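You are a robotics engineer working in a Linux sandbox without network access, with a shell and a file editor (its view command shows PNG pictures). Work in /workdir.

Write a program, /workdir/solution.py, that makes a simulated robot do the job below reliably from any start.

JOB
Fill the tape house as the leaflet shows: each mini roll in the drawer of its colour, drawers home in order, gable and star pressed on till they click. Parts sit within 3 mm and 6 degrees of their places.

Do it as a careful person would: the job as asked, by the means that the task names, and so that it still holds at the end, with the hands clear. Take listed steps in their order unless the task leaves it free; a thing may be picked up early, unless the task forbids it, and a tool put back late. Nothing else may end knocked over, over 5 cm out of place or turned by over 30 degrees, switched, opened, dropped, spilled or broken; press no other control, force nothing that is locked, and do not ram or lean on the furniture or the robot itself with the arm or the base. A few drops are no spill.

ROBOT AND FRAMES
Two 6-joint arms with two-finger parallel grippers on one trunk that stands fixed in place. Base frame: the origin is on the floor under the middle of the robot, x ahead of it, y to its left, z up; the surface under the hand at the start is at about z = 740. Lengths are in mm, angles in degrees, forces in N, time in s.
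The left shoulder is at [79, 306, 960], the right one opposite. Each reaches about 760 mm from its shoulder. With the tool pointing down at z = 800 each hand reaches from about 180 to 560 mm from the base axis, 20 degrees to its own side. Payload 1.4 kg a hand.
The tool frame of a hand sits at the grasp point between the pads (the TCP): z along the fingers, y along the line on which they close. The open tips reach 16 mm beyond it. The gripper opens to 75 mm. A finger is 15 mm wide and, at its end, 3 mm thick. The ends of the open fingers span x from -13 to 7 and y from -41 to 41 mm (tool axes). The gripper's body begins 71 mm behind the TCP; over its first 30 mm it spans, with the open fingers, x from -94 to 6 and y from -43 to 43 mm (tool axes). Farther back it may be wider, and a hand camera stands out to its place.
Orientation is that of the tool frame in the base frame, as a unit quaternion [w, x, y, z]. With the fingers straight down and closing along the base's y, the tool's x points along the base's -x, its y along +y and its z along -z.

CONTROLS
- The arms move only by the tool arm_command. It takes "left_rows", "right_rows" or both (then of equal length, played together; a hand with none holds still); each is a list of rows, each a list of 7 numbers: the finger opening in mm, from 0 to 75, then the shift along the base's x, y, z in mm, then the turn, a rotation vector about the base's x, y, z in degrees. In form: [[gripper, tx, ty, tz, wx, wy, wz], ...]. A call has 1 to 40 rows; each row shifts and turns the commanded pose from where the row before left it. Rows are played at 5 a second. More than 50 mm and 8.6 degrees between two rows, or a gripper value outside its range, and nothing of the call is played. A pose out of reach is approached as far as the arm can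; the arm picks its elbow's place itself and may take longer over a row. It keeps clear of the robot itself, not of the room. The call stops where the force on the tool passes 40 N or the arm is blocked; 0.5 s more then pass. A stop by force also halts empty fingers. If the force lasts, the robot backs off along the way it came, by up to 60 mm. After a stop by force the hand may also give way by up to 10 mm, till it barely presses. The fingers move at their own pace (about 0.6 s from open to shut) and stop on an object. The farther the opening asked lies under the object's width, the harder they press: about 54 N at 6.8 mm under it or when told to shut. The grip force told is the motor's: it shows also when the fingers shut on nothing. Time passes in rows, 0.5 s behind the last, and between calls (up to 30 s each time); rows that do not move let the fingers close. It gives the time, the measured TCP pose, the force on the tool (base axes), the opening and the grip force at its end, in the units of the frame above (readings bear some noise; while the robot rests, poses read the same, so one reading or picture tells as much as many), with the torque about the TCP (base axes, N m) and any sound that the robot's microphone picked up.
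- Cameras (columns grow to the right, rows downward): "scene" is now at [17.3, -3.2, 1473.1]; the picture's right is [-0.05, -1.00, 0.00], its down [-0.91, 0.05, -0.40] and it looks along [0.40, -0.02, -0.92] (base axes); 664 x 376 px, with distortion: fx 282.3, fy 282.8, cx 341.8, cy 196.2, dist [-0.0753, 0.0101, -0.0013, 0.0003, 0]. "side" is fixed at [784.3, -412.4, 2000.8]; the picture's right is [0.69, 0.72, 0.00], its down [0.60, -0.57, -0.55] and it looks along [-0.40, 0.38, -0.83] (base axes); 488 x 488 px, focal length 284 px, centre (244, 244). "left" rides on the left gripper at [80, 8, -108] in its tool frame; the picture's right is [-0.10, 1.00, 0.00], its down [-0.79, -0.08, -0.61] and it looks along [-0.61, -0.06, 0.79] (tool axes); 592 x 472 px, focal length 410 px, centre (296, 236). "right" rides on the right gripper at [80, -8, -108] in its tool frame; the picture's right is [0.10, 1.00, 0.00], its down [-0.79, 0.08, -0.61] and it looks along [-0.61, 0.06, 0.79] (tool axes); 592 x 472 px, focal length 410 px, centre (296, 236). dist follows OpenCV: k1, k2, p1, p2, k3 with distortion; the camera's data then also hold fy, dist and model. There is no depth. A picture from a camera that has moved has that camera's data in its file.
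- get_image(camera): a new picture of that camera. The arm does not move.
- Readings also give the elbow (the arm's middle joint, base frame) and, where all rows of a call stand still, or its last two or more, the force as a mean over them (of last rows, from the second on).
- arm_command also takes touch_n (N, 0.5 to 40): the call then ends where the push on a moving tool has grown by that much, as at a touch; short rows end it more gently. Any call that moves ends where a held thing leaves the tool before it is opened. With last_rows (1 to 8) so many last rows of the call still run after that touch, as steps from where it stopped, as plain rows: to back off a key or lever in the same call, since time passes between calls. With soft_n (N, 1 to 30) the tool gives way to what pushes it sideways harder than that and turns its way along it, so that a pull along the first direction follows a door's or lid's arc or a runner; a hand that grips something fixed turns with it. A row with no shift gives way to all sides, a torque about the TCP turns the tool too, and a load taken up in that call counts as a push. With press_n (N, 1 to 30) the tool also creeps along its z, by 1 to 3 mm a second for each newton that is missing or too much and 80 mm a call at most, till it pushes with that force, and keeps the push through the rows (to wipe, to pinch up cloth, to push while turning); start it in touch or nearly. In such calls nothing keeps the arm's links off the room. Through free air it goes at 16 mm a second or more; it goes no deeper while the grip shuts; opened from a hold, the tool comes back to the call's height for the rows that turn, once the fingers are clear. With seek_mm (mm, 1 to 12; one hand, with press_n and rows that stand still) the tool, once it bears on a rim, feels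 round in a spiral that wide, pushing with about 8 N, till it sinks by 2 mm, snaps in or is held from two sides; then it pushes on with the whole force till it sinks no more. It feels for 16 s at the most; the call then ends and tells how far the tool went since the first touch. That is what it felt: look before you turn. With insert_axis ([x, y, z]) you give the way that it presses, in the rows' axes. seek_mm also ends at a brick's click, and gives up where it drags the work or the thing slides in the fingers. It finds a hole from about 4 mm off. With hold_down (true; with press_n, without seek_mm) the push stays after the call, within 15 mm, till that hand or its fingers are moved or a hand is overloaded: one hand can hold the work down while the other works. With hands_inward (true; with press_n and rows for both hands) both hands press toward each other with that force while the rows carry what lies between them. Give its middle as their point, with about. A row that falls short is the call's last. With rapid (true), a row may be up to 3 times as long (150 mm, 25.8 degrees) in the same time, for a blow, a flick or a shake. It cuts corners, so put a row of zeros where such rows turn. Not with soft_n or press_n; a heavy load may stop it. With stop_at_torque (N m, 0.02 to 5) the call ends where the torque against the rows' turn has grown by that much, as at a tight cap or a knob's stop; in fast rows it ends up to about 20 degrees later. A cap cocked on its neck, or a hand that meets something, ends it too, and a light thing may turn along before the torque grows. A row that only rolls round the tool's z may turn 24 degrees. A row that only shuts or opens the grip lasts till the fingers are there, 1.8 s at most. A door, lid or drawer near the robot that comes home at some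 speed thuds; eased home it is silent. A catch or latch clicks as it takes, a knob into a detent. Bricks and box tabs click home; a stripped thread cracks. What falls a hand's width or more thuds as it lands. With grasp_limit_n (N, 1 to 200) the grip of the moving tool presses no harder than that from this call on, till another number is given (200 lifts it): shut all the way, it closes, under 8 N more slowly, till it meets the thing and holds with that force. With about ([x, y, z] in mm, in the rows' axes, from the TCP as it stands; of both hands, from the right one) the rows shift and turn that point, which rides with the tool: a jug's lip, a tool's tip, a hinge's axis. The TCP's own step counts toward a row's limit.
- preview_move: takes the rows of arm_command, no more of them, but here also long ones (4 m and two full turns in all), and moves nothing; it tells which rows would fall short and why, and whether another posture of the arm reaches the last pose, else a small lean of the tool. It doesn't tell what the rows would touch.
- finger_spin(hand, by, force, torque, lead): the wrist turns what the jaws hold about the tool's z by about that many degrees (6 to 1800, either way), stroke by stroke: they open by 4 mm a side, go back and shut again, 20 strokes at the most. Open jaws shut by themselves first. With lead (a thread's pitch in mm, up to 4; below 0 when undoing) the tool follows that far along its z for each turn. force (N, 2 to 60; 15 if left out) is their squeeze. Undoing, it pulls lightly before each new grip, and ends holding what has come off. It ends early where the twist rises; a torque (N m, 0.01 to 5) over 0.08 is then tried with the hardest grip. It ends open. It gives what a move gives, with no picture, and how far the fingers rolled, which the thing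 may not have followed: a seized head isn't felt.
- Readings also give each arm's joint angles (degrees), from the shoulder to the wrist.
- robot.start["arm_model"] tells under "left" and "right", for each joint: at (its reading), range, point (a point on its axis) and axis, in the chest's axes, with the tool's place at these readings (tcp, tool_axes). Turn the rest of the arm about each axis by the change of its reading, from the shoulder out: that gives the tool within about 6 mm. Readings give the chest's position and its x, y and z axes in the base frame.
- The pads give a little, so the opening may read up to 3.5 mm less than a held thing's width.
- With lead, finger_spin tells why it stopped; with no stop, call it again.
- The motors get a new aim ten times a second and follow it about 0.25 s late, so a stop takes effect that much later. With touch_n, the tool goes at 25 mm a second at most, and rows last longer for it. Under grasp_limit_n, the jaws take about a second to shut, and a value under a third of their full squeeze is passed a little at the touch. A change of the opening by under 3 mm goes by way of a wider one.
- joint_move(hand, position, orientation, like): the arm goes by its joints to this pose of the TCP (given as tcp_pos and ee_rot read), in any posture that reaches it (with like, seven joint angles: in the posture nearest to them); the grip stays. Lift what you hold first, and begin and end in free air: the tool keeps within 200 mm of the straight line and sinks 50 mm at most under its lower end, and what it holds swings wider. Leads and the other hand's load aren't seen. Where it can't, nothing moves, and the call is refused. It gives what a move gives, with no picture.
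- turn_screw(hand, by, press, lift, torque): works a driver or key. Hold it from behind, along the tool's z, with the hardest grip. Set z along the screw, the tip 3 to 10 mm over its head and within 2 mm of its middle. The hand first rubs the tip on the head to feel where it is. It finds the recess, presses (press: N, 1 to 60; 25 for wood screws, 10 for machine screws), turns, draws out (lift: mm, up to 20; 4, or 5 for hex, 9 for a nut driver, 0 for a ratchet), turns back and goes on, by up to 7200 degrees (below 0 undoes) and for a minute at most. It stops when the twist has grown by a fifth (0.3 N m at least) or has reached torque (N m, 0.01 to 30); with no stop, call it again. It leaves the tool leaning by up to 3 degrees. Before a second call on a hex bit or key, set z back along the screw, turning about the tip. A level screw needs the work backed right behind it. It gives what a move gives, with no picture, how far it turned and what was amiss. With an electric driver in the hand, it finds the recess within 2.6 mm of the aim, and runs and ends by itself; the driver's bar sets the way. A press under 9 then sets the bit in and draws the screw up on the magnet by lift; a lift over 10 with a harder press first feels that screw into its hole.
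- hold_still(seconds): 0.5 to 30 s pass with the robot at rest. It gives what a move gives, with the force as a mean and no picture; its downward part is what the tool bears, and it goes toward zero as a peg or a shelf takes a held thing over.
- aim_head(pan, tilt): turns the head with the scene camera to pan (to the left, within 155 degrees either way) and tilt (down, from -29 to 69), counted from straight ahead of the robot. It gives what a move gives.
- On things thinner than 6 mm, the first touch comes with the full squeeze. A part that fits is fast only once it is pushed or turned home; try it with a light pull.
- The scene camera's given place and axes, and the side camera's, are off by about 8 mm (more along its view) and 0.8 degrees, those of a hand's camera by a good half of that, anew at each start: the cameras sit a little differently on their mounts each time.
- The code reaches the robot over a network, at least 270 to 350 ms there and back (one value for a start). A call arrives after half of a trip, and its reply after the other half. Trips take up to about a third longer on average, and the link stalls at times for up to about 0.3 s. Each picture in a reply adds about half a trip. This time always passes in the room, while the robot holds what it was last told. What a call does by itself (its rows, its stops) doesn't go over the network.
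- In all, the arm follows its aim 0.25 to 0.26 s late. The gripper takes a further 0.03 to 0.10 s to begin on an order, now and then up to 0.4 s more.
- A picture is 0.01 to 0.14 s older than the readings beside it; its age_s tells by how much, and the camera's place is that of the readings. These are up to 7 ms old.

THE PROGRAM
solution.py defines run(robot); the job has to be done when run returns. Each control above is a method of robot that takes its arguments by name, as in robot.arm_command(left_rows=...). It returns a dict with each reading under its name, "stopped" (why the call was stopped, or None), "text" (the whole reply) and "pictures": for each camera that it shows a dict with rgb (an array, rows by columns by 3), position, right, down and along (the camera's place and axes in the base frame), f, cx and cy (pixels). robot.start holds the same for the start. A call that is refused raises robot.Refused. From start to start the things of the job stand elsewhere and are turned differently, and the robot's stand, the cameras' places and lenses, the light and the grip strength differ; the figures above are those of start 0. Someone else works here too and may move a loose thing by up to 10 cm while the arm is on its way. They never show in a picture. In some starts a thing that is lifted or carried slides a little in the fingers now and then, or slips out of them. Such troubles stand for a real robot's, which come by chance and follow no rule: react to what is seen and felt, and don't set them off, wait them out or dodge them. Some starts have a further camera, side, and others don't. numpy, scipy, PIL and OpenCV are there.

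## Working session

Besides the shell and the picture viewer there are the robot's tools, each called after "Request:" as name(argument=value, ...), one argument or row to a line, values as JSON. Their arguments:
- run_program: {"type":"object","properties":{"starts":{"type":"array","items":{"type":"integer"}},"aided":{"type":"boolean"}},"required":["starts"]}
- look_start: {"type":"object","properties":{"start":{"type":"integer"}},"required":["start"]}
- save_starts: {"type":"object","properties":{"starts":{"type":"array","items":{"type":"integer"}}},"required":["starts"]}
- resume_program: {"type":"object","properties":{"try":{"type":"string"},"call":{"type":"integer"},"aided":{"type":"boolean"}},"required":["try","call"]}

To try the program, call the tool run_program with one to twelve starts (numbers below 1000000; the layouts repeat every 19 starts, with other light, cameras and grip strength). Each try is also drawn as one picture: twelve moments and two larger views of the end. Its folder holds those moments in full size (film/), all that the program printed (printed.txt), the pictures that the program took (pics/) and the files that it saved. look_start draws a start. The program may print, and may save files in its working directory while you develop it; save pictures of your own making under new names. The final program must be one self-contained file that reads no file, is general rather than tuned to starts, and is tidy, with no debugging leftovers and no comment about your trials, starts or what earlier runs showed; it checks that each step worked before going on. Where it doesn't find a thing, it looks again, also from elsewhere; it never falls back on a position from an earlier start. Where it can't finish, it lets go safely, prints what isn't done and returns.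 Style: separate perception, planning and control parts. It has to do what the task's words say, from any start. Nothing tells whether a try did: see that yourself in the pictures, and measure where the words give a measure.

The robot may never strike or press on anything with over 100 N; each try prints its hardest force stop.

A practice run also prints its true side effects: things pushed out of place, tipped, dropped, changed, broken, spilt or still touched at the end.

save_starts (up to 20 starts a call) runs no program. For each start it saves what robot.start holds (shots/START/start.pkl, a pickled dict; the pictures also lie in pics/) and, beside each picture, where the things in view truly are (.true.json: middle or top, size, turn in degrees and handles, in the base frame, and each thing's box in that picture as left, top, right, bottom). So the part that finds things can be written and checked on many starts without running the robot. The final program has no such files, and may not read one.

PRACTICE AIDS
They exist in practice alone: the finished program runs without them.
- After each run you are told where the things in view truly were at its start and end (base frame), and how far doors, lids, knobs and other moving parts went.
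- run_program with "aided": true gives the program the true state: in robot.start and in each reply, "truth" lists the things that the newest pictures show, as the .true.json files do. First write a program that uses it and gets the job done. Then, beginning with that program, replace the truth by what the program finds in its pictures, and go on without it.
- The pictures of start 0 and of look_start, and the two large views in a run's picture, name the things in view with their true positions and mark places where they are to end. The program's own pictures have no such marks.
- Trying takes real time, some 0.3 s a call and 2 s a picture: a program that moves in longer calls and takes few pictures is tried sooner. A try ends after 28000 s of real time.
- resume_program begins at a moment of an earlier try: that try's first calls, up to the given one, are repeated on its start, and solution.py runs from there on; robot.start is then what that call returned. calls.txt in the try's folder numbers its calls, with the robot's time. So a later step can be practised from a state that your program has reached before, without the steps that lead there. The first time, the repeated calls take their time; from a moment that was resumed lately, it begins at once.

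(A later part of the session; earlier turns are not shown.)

View /workdir/v/a.png

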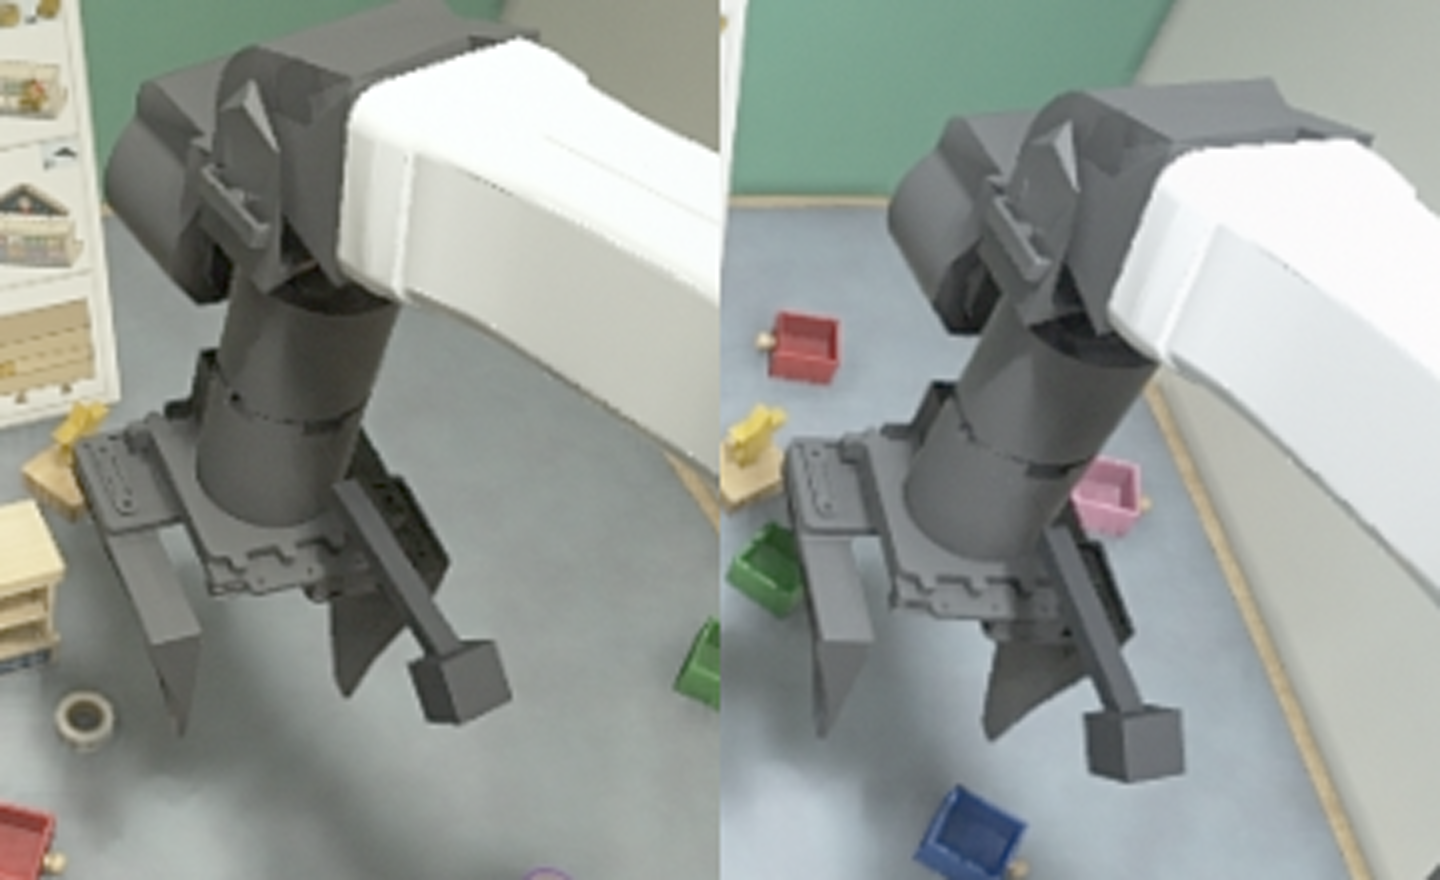

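```bash
cd /workdir && cat > dev/x_base.py <<'EOF'
import numpy as np, pickle, time, cv2
from scipy.spatial.transform import Rotation as Ro
np.set_printoptions(precision=1,suppress=True,linewidth=200)
def rot(ax,deg): return Ro.from_rotvec(np.radians(deg)*np.eye(3)['xyz'.index(ax)]).as_matrix()
R0=np.diag([-1.,1,-1]); MI=np.diag([1.,-1,1])
def quat(q): return Ro.from_quat(list(q[1:])+[q[0]]).as_matrix()
def fk(hand,q):
    d=lambda a:np.array([np.sin(np.radians(a)),0,np.cos(np.radians(a))])
    W=np.array([20.,0,0])+264*d(q[1])+252.24*d(q[1]+q[2]-13.76)+74*d(q[1]+q[2]+q[3])
    Z=rot('z',-q[0]);R=Z@rot('y',q[1]+q[2]+q[3]-180)@rot('x',q[4]-90)@rot('z',q[5])@R0
    p=Z@W+R@[44,0,166.3]+[60,300,960]
    return (p,R) if hand=='left' else (MI@p,MI@R@MI)
def ik(hand,p,R):
    if hand=='right': p,R=MI@p,MI@R@MI
    W=p-R@[44,0,166.3]-[60,300,960]
    az=np.degrees(np.arctan2(W[1],W[0]))
    b,c,q6=Ro.from_matrix(rot('z',-az)@R@R0).as_euler('YXZ',degrees=True)
    r=np.hypot(W[0],W[1])-20+74*np.sin(np.radians(b)); z=W[2]+74*np.cos(np.radians(b))
    D=np.hypot(r,z)
    if D>516.2: return None
    e=np.degrees(np.arccos((D*D-264**2-252.24**2)/2/264/252.24))
    q2=np.degrees(np.arctan2(r,z)-np.arctan2(252.24*np.sin(np.radians(e)),264+252.24*np.cos(np.radians(e))))
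    return np.array([-az,q2,e+13.76,b+180-q2-e-13.76,c+90,q6])
def tool(yaw,tilt): return rot('z',yaw)@rot('y',-tilt)@R0
class X:
    def __init__(s,robot):
        s.r=robot;s.last=robot.start;s.log=[]
        s.cmd={h:(np.array(robot.start[h+'_tcp_pos']),quat(robot.start[h+'_ee_rot'])) for h in('left','right')}
        s.g={h:75 for h in s.cmd}
    def pose(s,h): return np.array(s.last[h+'_tcp_pos']),quat(s.last[h+'_ee_rot'])
    def rec(s,kind,rep,**k):
        d={a:b for a,b in rep.items() if a not in('arm_model',)}
        d['pictures']={c:dict(p) for c,p in rep.get('pictures',{}).items()}
        s.log.append((kind,d,k))
    def go(s,h,p,R=None,g=None,step=30,ang=6,frm='cmd',still=0,quiet=False,**kw):
        p0,Ra=s.cmd[h] if frm=='cmd' else s.pose(h)
        R=Ra if R is None else R
        if g is not None: s.g[h]=g
        dp=np.array(p,float)-p0;w=Ro.from_matrix(R@Ra.T).as_rotvec(degrees=True)
        n=int(max(1,np.ceil(np.linalg.norm(dp)/step),np.ceil(np.linalg.norm(w)/ang)))
        rows=[[s.g[h],*(dp/n),*(w/n)]]*n+[[s.g[h],0,0,0,0,0,0]]*still
        t=time.time()
        s.last=s.r.arm_command(**{h+'_rows':[[float(v) for v in r] for r in rows]},**kw)
        s.cmd[h]=(np.array(p,float),R)
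        s.rec('go',s.last,h=h,p=p,R=R)
        pm,Rm=s.pose(h)
        if not quiet: print('go',h,np.array(p,float),'err',pm-p,Ro.from_matrix(Rm@R.T).as_rotvec(degrees=True),'F',s.last[h+'_ft_force'],'w',s.last[h+'_gripper_width'],s.last['stopped'],list(s.last.get('pictures',{})),'t',s.last['t'],'%.1fs'%(time.time()-t))
        return s.last
    def look(s,c,**k):
        r=s.r.get_image(camera=c);s.rec('look',r,cam=c,state={a:b for a,b in s.last.items() if a not in('pictures','arm_model','truth')},**k);return r
    def save(s): pickle.dump(s.log,open('log.pkl','wb'))
EOF
cat > dev/e1.py <<'EOF'
def run(robot):
    x=X(robot)
    print(robot.start.get('truth'))
    r=x.go('left',[400,200,950],tool(-20,10)); print(r['text'])
    r=x.look('left'); print(r['text']); print(list(r))
    x.go('left',[400,200,950],tool(-20,10)); x.go('left',[400,200,950],tool(-20,10),still=3)
    x.go('left',[402,200,950],tool(-20,10)); x.go('left',[404,200,950],tool(-20,10)); x.go('left',[406,200,950],tool(-20,10))
    for p,yaw,t,g in(([600,60,930],-10,35,75),([650,80,950],-5,35,75),([650,-20,950],-5,35,75),([640,80,900],-5,35,75),([620,-20,900],-5,35,75),([520,200,900],0,15,75),([400,200,900],-20,10,0)):
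        print(ik('left',np.array(p),tool(yaw,t)))
        x.go('left',p,tool(yaw,t),g=g); x.look('left')
    x.go('left',[300,400,980],tool(0,0),g=75)
    for p,yaw,t,g in(([400,-100,900],0,10,75),([400,-100,830],0,20,75),([410,-60,800],0,20,75),([400,-100,900],0,10,75),([520,-260,900],0,15,75)):
        print(ik('right',np.array(p),tool(yaw,t)))
        x.go('right',p,tool(yaw,t),g=g); x.look('right')
    x.save()
EOF
cat dev/x_base.py dev/e1.py > solution.py; python3 -c "
import sys;sys.path.insert(0,'dev')
from x_base import *
s=pickle.load(open('shots/2/start.pkl','rb'))
for h in('left','right'):
    q=np.delete(s[h+'_joint angles'],2);p,R=fk(h,q);print(p,s[h+'_tcp_pos'],ik(h,p,R),q)
"
```

```text
[291.1 415.6 984.7] [291.3, 415.4, 984.8] [-22.5   5.9  97.4  76.9  90.6 -22.2] [-22.5   5.9  97.4  76.9  90.6 -22.2]
[ 301.7 -252.9  987.3] [301.6, -253.0, 987.0] [ 9.   3.4 99.4 76.8 89.3  8.8] [ 9.   3.4 99.4 76.8 89.3  8.8]
```

Request:
run_program(
  starts=[2],
  aided=true,
)

```text
start 2: the program ran to its end; ended at 38 s after 32 calls; force stops 0; side effects: none; picture: runs/003_start2/film.png
truly, at the start (base frame, mm): plywood house middle [493.0, -89.0, 787.0], turned -90.0 degrees; little drawer middle [753.0, -357.0, 753.0], turned 167.0 degrees; mini roll middle [352.0, 157.0, 747.0], turned 130.0 degrees; little drawer middle [513.0, 98.0, 753.0], turned 73.0 degrees; mini roll middle [556.0, -425.0, 747.0], turned 24.0 degrees; little drawer middle [539.0, -305.0, 753.0], turned -44.0 degrees; mini roll middle [458.0, 399.0, 747.0], turned -55.0 degrees; little drawer middle [752.0, 283.0, 753.0], turned -164.0 degrees; mini roll middle [463.0, 288.0, 747.0], turned -58.0 degrees; little drawer middle [334.0, -389.0, 753.0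], turned -37.0 degrees; mini roll middle [591.0, -82.0, 747.0], turned -48.0 degrees; little drawer middle [349.0, 19.0, 753.0], turned 64.0 degrees; mini roll middle [393.0, 92.0, 747.0], turned 29.0 degrees; little drawer middle [545.0, 323.0, 753.0], turned -34.0 degrees; mini roll middle [306.0, -158.0, 747.0], turned 19.0 degrees; little drawer middle [603.0, -558.0, 753.0], turned -18.0 degrees
truly, at the end (base frame, mm): plywood house middle [493.0, -89.0, 787.0], turned -90.0 degrees; little drawer middle [753.0, -357.0, 753.0], turned 167.0 degrees; mini roll middle [352.0, 157.0, 747.0], turned 130.0 degrees; little drawer middle [513.0, 98.0, 753.0], turned 73.0 degrees; mini roll middle [556.0, -425.0, 747.0], turned 24.0 degrees; little drawer middle [539.0, -305.0, 753.0], turned -44.0 degrees; mini roll middle [458.0, 399.0, 747.0], turned -55.0 degrees; little drawer middle [752.0, 283.0, 753.0], turned -164.0 degrees; mini roll middle [463.0, 288.0, 747.0], turned -58.0 degrees; little drawer middle [334.0, -389.0, 753.0], turned -37.0 degrees; mini roll middle [591.0, -82.0, 747.0], turned -48.0 degrees; little drawer middle [349.0, 19.0, 753.0], turned 64.0 degrees; mini roll middle [393.0, 92.0, 747.0], turned 29.0 degrees; little drawer middle [545.0, 323.0, 753.0], turned -34.0 degrees; mini roll middle [306.0, -158.0, 747.0], turned 19.0 degrees; little drawer middle [603.0, -558.0, 753.0], turned -18.0 degrees
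ool's z of: [120.0, -120.0]
chest position: [-0.1, -0.0, 959.9]
chest axes: [[1.0, 0.0, 0.0], [0.0, 1.0, 0.0], [0.0, 0.0, 1.0]]
head pan, tilt: [-1.9, 58.7]
taken
['stopped', 'text', 'taken', 'truth', 'pictures']
go left [400. 200. 950.] err [-4.9  2.7  1.2] [-0.   0.4 -0.2] F [-2.8, 1.7, -1.9] w 74.8 None [] t 4.0 0.9s
go left [400. 200. 950.] err [-4.8  2.6  1.3] [-0.   0.4 -0.2] F [-3.3, 1.0, -0.6] w 74.8 None [] t 5.6 1.2s
go left [402. 200. 950.] err [-5.4  2.4  0.6] [ 0.1  0.4 -0.1] F [-4.7, 1.9, -1.6] w 74.8 None [] t 6.6 1.6s
go left [404. 200. 950.] err [-4.3  1.5  0.7] [-0.1  0.2 -0.1] F [-5.7, 2.0, -2.8] w 74.8 None [] t 7.7 1.0s
go left [406. 200. 950.] err [-3.4  0.6  0.4] [-0.1 -0.  -0.1] F [-6.8, 2.8, -3.4] w 74.8 None [] t 8.7 0.8s
[25.5 59.1 31.6 55.3 98.8 12.8]
go left [600.  60. 930.] err [-0.9  1.8  5.6] [ 0.  -0.4 -0.6] F [-10.3, 5.5, -3.0] w 74.8 None [] t 11.3 2.6s
None
go left [650.  80. 950.] err [-41.4 -18.8  -9.3] [-0.5 -1.  -4.8] F [0.6, -0.4, 1.0] w 74.8 None [] t 12.8 1.1s
None
go left [650. -20. 950.] err [-42.4  80.5 -10.6] [-0.5 -0.9 -4.6] F [-3.2, 1.4, 0.9] w 74.8 None [] t 14.3 1.1s
None
go left [640.  80. 900.] err [-42.5  80.4 -22.9] [ 0.1  0.3 -3.7] F [6.1, -2.7, 0.9] w 74.8 None [] t 16.4 1.6s
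None
go left [620. -20. 900.] err [-43.7  80.6 -14.4] [-0.3 -0.3 -4.5] F [-6.3, 4.4, -1.6] w 74.8 None [] t 18.4 1.7s
[12.3 42.8 63.2 59.3 93.2 11.9]
go left [520. 200. 900.] err [-39.2  80.5 -22. ] [-1.2  0.1 -3.4] F [3.3, -1.0, -0.1] w 74.8 None [] t 21.5 2.6s
[16.5 20.4 97.9 51.7 89.4 -3.4]
go left [400. 200. 900.] err [-38.7  82.3 -18.8] [-1.4  0.4 -3. ] F [4.2, -0.5, 0.1] w 0.0 None [] t 23.6 1.7s
go left [300. 400. 980.] err [-41.7  76.9 -18.2] [-2.5 -0.6 -3.6] F [0.3, 0.2, 0.2] w 75.0 None [] t 26.5 2.5s
[29.4 29.  85.4 56.9 94.9 29.1]
go right [ 400. -100.  900.] err [-2.5 -2.   2.1] [0.3 0.4 0.1] F [-6.8, -5.8, -1.4] w 75.2 None [] t 28.8 2.1s
[ 31.6  26.9 106.2  29.7 100.3  30.1]
go right [ 400. -100.  830.] err [ 0.2  0.2 -3.7] [0.  0.8 0.5] F [4.1, 2.3, -1.9] w 75.2 None [] t 30.6 1.4s
[ 35.7  36.   99.1  28.4 101.5  34. ]
go right [410. -60. 800.] err [-2.4 -2.2  1.8] [0.4 0.3 0.5] F [-4.5, -4.6, 1.4] w 75.2 None [] t 32.3 1.4s
[29.4 29.  85.4 56.9 94.9 29.1]
go right [ 400. -100.  900.] err [-2.   0.2 -7. ] [-1.   0.6 -0.1] F [-0.4, 1.2, -2.6] w 75.2 None [] t 34.3 1.7s
[ 5.  40.2 67.6 57.2 91.3  4.8]
go right [ 520. -260.  900.] err [ 0.4 -1.6  4.7] [-0.3 -0.3 -0.5] F [-9.9, -1.0, -2.0] w 75.2 None [] t 37.2 2.1s
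```

```bash
cd /workdir && ls -R runs/003_start2 | head -60; head -c 1800 runs/003_start2/printed.txt | tail -c 300; echo; sed -n 2,30p runs/003_start2/printed.txt | cut -c1-300; cat runs/003_start2/calls.txt | head -8 | cut -c1-200; python3 -c "
import pickle
L=pickle.load(open('runs/003_start2/log.pkl','rb'))
for k,d,a in L:
    if k=='go' and 'short' in d['text']: print(d['text'].split('head pan')[1][:600]);break
print([ (k,list(d)) for k,d,a in L[:2]])
"
```

```text
runs/003_start2:
calls.txt
film
film.png
log.pkl
pics
printed.txt
solution.py

runs/003_start2/film:
00_0s.png
01_6s.png
02_6s.png
03_11s.png
04_17s.png
05_17s.png
06_24s.png
07_24s.png
08_29s.png
09_34s.png
10_34s.png
11_38s.png

runs/003_start2/pics:
000_left.json
000_left.png
000_right.json
000_right.png
000_scene.json
000_scene.png
000_side.json
000_side.png
002_left.json
002_left.png
011_left.json
011_left.png
013_left.json
013_left.png
015_left.json
015_left.png
017_left.json
017_left.png
020_left.json
020_left.png
022_left.json
022_left.png
025_left.json
025_left.png
029_right.json
029_right.png
031_right.json
031_right.png
033_right.json
033_right.png
036_right.json
036_right.png
038_right.json
038_right.png
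 'yaw': -48.0, 'tilt': 0, 'foot_top_z': [740.0, 755.0]}, {'name': 'little drawer', 'centre': [349.0, 19.0, 753.0], 'size': [48.0, 60.0, 26.0], 'yaw': 64.0, 'tilt': 0, 'foot_top_z': [740.0, 766.0]}, {'name': 'mini roll', 'centre': [393.0, 92.0, 747.0], 'size': [35.0, 35.0, 15.0], 'yaw': 29.0, 'tilt':
go left [400. 200. 950.] err [-5.1  3.3  1.1] [ 0.1  0.4 -0.1] F [-4.0, 1.4, -2.1] w 74.8 None [] t 2.6 2.5s
t: 2.6
left_tcp_pos: [394.9, 203.3, 951.1]
left_ee_rot: [0.082, 0.174, 0.981, -0.015]
left_ft_force: [-4.0, 1.4, -2.1]
left_wrist_torque: [-0.04, 0.02, -0.07]
left_gripper_width: 74.8
left_grip_force: 0.0
left_joint angles: [16.3, 17.7, 0.0, 89.7, 63.0, 89.3, -3.8]
left_elbow: [155.6, 272.7, 1210.6]
right_tcp_pos: [301.7, -253.1, 987.0]
right_ee_rot: [0.002, -0.002, 1.0, 0.006]
right_ft_force: [-0.4, 0.0, -0.1]
right_wrist_torque: [-0.01, 0.03, -0.02]
right_gripper_width: 75.2
right_grip_force: 0.1
right_joint angles: [9.0, 3.4, 0.0, 99.4, 76.8, 89.3, 8.8]
right_elbow: [94.1, -293.3, 1224.6]
left joints allow a turn about the tool's z of: [120.0, -120.0]
chest position: [-0.1, -0.0, 959.9]
chest axes: [[1.0, 0.0, 0.0], [0.0, 1.0, 0.0], [0.0, 0.0, 1.0]]
head pan, tilt: [-1.9, 58.7]
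taken
['stopped', 'text', 'taken', 'truth', 'pictures']
go left [400. 200. 950.] err [-4.9  2.7  1.2] [-0.   0.4 -0.2] F [-2.8, 1.7, -1.9] w 74.8 None [] t 4.0 0.9s
go left [400. 200. 950.] err [-4.8  2.6  1.3] [-0.   0.4 -0.2] F [-3.3, 1.0, -0.6] w 74.8 None [] t 5.6 1.2s
go left [402. 200. 950.] err [-5.4  2.4  0.6] [ 0.1  0.4 -0.1] F [-4.7, 1.9, -1.6] w 74.8 None [] t 6.6 1.6s
go left [404. 200. 950.] err [-4.3  1.5  0.7] [-0.1  0.2 -0.1] F [-5.7, 2.0, -2.8] w 74.8 None [] t 7.7 1.0s
go left [406. 200. 950.] err [-3.4  0.6  0.4] [-0.1 -0.  -0.1] F [-6.8, 2.8, -3.4] w 74.8 None [] t 8.7 0.8s
1 2.6 s arm_command
2 2.9 s get_image
3 4.0 s arm_command
4 5.6 s arm_command
5 6.6 s arm_command
6 7.7 s arm_command
7 8.7 s arm_command
8 11.3 s arm_command
, tilt: [-1.9, 58.7]
[('go', ['stopped', 'text', 't', 'left_tcp_pos', 'left_ee_rot', 'left_ft_force', 'left_wrist_torque', 'left_gripper_width', 'left_grip_force', 'left_joint angles', 'left_elbow', 'right_tcp_pos', 'right_ee_rot', 'right_ft_force', 'right_wrist_torque', 'right_gripper_width', 'right_grip_force', 'right_joint angles', 'right_elbow', "left joints allow a turn about the tool's z of", 'chest position', 'chest axes', 'head pan, tilt', 'truth', 'pictures']), ('look', ['stopped', 'text', 'taken', 'truth', 'pictures'])]
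```

```bash
cd /workdir && cat > dev/mont.py <<'EOF'
import sys,cv2,numpy as np
# usage: mont.py cols scale rot files...
cols=int(sys.argv[1]);sc=float(sys.argv[2]);r=int(sys.argv[3]);fs=sys.argv[4:]
ims=[]
for f in fs:
    im=cv2.imread(f)
    if r: im=im[::-1,::-1].copy()
    im=cv2.resize(im,None,fx=sc,fy=sc,interpolation=cv2.INTER_CUBIC if sc>1 else cv2.INTER_AREA)
    cv2.putText(im,f.split('/')[-1][:-4],(5,18),0,.6,(0,255,255),2);ims.append(im)
H=max(i.shape[0] for i in ims);W=max(i.shape[1] for i in ims)
ims=[cv2.copyMakeBorder(i,0,H-i.shape[0],0,W-i.shape[1],0) for i in ims]
while len(ims)%cols: ims.append(ims[0]*0)
cv2.imwrite('/workdir/v/a.png',np.vstack([np.hstack(ims[j:j+cols]) for j in range(0,len(ims),cols)]))
EOF
cd runs/003_start2/pics; python3 /workdir/dev/mont.py 3 1 1 011_left.png 013_left.png 017_left.png 022_left.png 025_left.png 029_right.png 031_right.png 033_right.png 038_right.png; cd /workdir;python3 -c "
import pickle
L=pickle.load(open('runs/003_start2/log.pkl','rb'))
for k,d,a in L[9:12]:
    if k=='go': print([l for l in d['text'].split('\n') if l.split(':')[0] not in L[0][1] or 'allow' in l])
"
```

```text
["left hand out of reach, approached as far as the arm can: row 1 (row 1: the arm can't take that pose from this posture; short by 19.0 mm and 2.0 degrees)", "left joints allow a turn about the tool's z of: [0.0, -100.0]"]
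["left hand out of reach, approached as far as the arm can: row 1 (row 1: the arm can't take that pose from this posture; short by 23.0 mm and 0.0 degrees)", "left joints allow a turn about the tool's z of: [0.0, -100.0]"]
```

View /workdir/v/a.png

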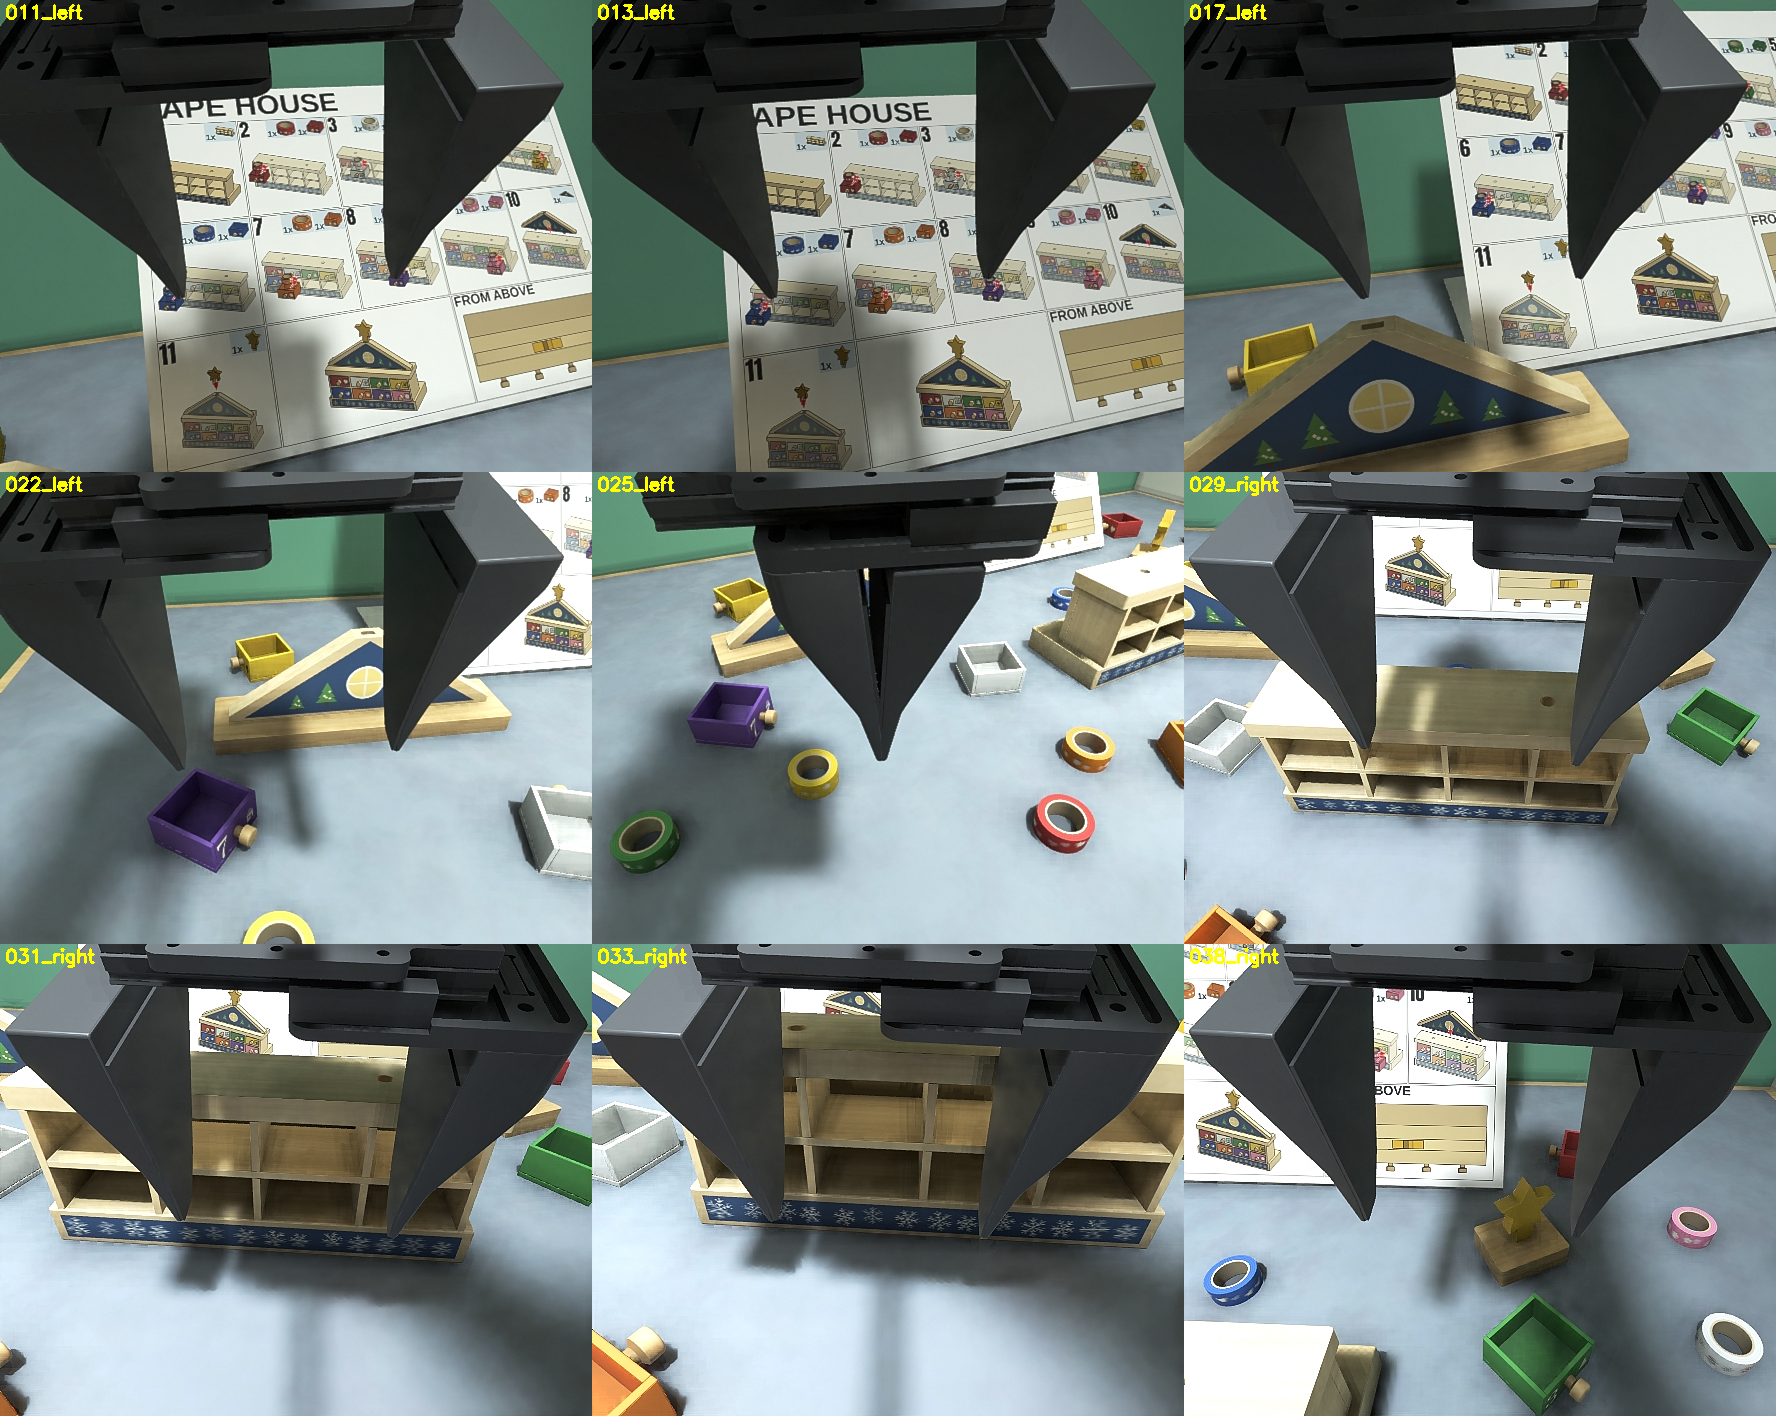

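```bash
cd /workdir && python3 -c "import torch" 2>&1 | tail -1; python3 -c "import numba" 2>&1 | tail -1; python3 -c "import mujoco" 2>&1 | tail -1; python3 -c "import matplotlib" 2>&1 | tail -1; which gcc; cat >> dev/x_base.py <<'EOF'
    def both(s,T,g=None,step=45,ang=8,still=0):
        n=1;D={}
        for h,(p,R) in T.items():
            p0,Ra=s.cmd[h];dp=np.array(p,float)-p0;w=Ro.from_matrix(R@Ra.T).as_rotvec(degrees=True);D[h]=(dp,w)
            n=int(max(n,np.ceil(np.linalg.norm(dp)/step),np.ceil(np.linalg.norm(w)/ang)))
            if g is not None: s.g[h]=g
            s.cmd[h]=(np.array(p,float),R)
        s.last=s.r.arm_command(**{h+'_rows':[[float(v) for v in [s.g[h],*(dp/n),*(w/n)]]]*n+[[s.g[h],0,0,0,0,0,0]]*still for h,(dp,w) in D.items()})
        s.rec('go2',s.last,T=T)
        print([ (s.pose(h)[0]-T[h][0]) for h in T],s.last['stopped'],s.last['t'],[l for l in s.last['text'].split('\n') if 'reach' in l])
def polar(h,az,r,z,yaw,tilt):
    a=np.radians(az);return np.array([60+r*np.cos(a),(300 if h=='left' else -300)+r*np.sin(a),z]),tool(az+yaw,tilt)
EOF
cat > dev/e2.py <<'EOF'
def run(robot):
    x=X(robot);t0=time.time();print('wall',t0)
    V=[((20,280,1000,0,0),(45,280,1000,0,0),0),((-5,280,1000,0,0),(15,280,1000,0,0),0),((-35,280,1000,0,0),(-15,280,1000,0,0),0),
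       ((-40,450,950,0,0),(-20,450,950,0,0),30),((-10,460,950,0,0),(5,460,950,0,0),50),((10,450,950,0,0),(35,450,950,0,0),75),
       ((15,420,920,-60,0),(20,420,920,60,0),0),((0,520,930,-80,15),(0,520,930,80,15),0),((-30,380,900,60,10),(-10,380,900,-30,10),0),((0,330,900,-20,25),(35,380,900,-60,10),0)]
    for l,r,g in V:
        x.both({'left':polar('left',*l),'right':polar('right',*r)},g=g,still=1)
        x.look('left');x.look('right')
    x.save();print('wall',time.time()-t0)
EOF
cat dev/x_base.py dev/e2.py > solution.py
```

```text
ModuleNotFoundError: No module named 'torch'
ModuleNotFoundError: No module named 'numba'
ModuleNotFoundError: No module named 'matplotlib'
which: no gcc in (/usr/local/sbin:/usr/local/bin:/usr/sbin:/usr/bin:/sbin:/bin)
```

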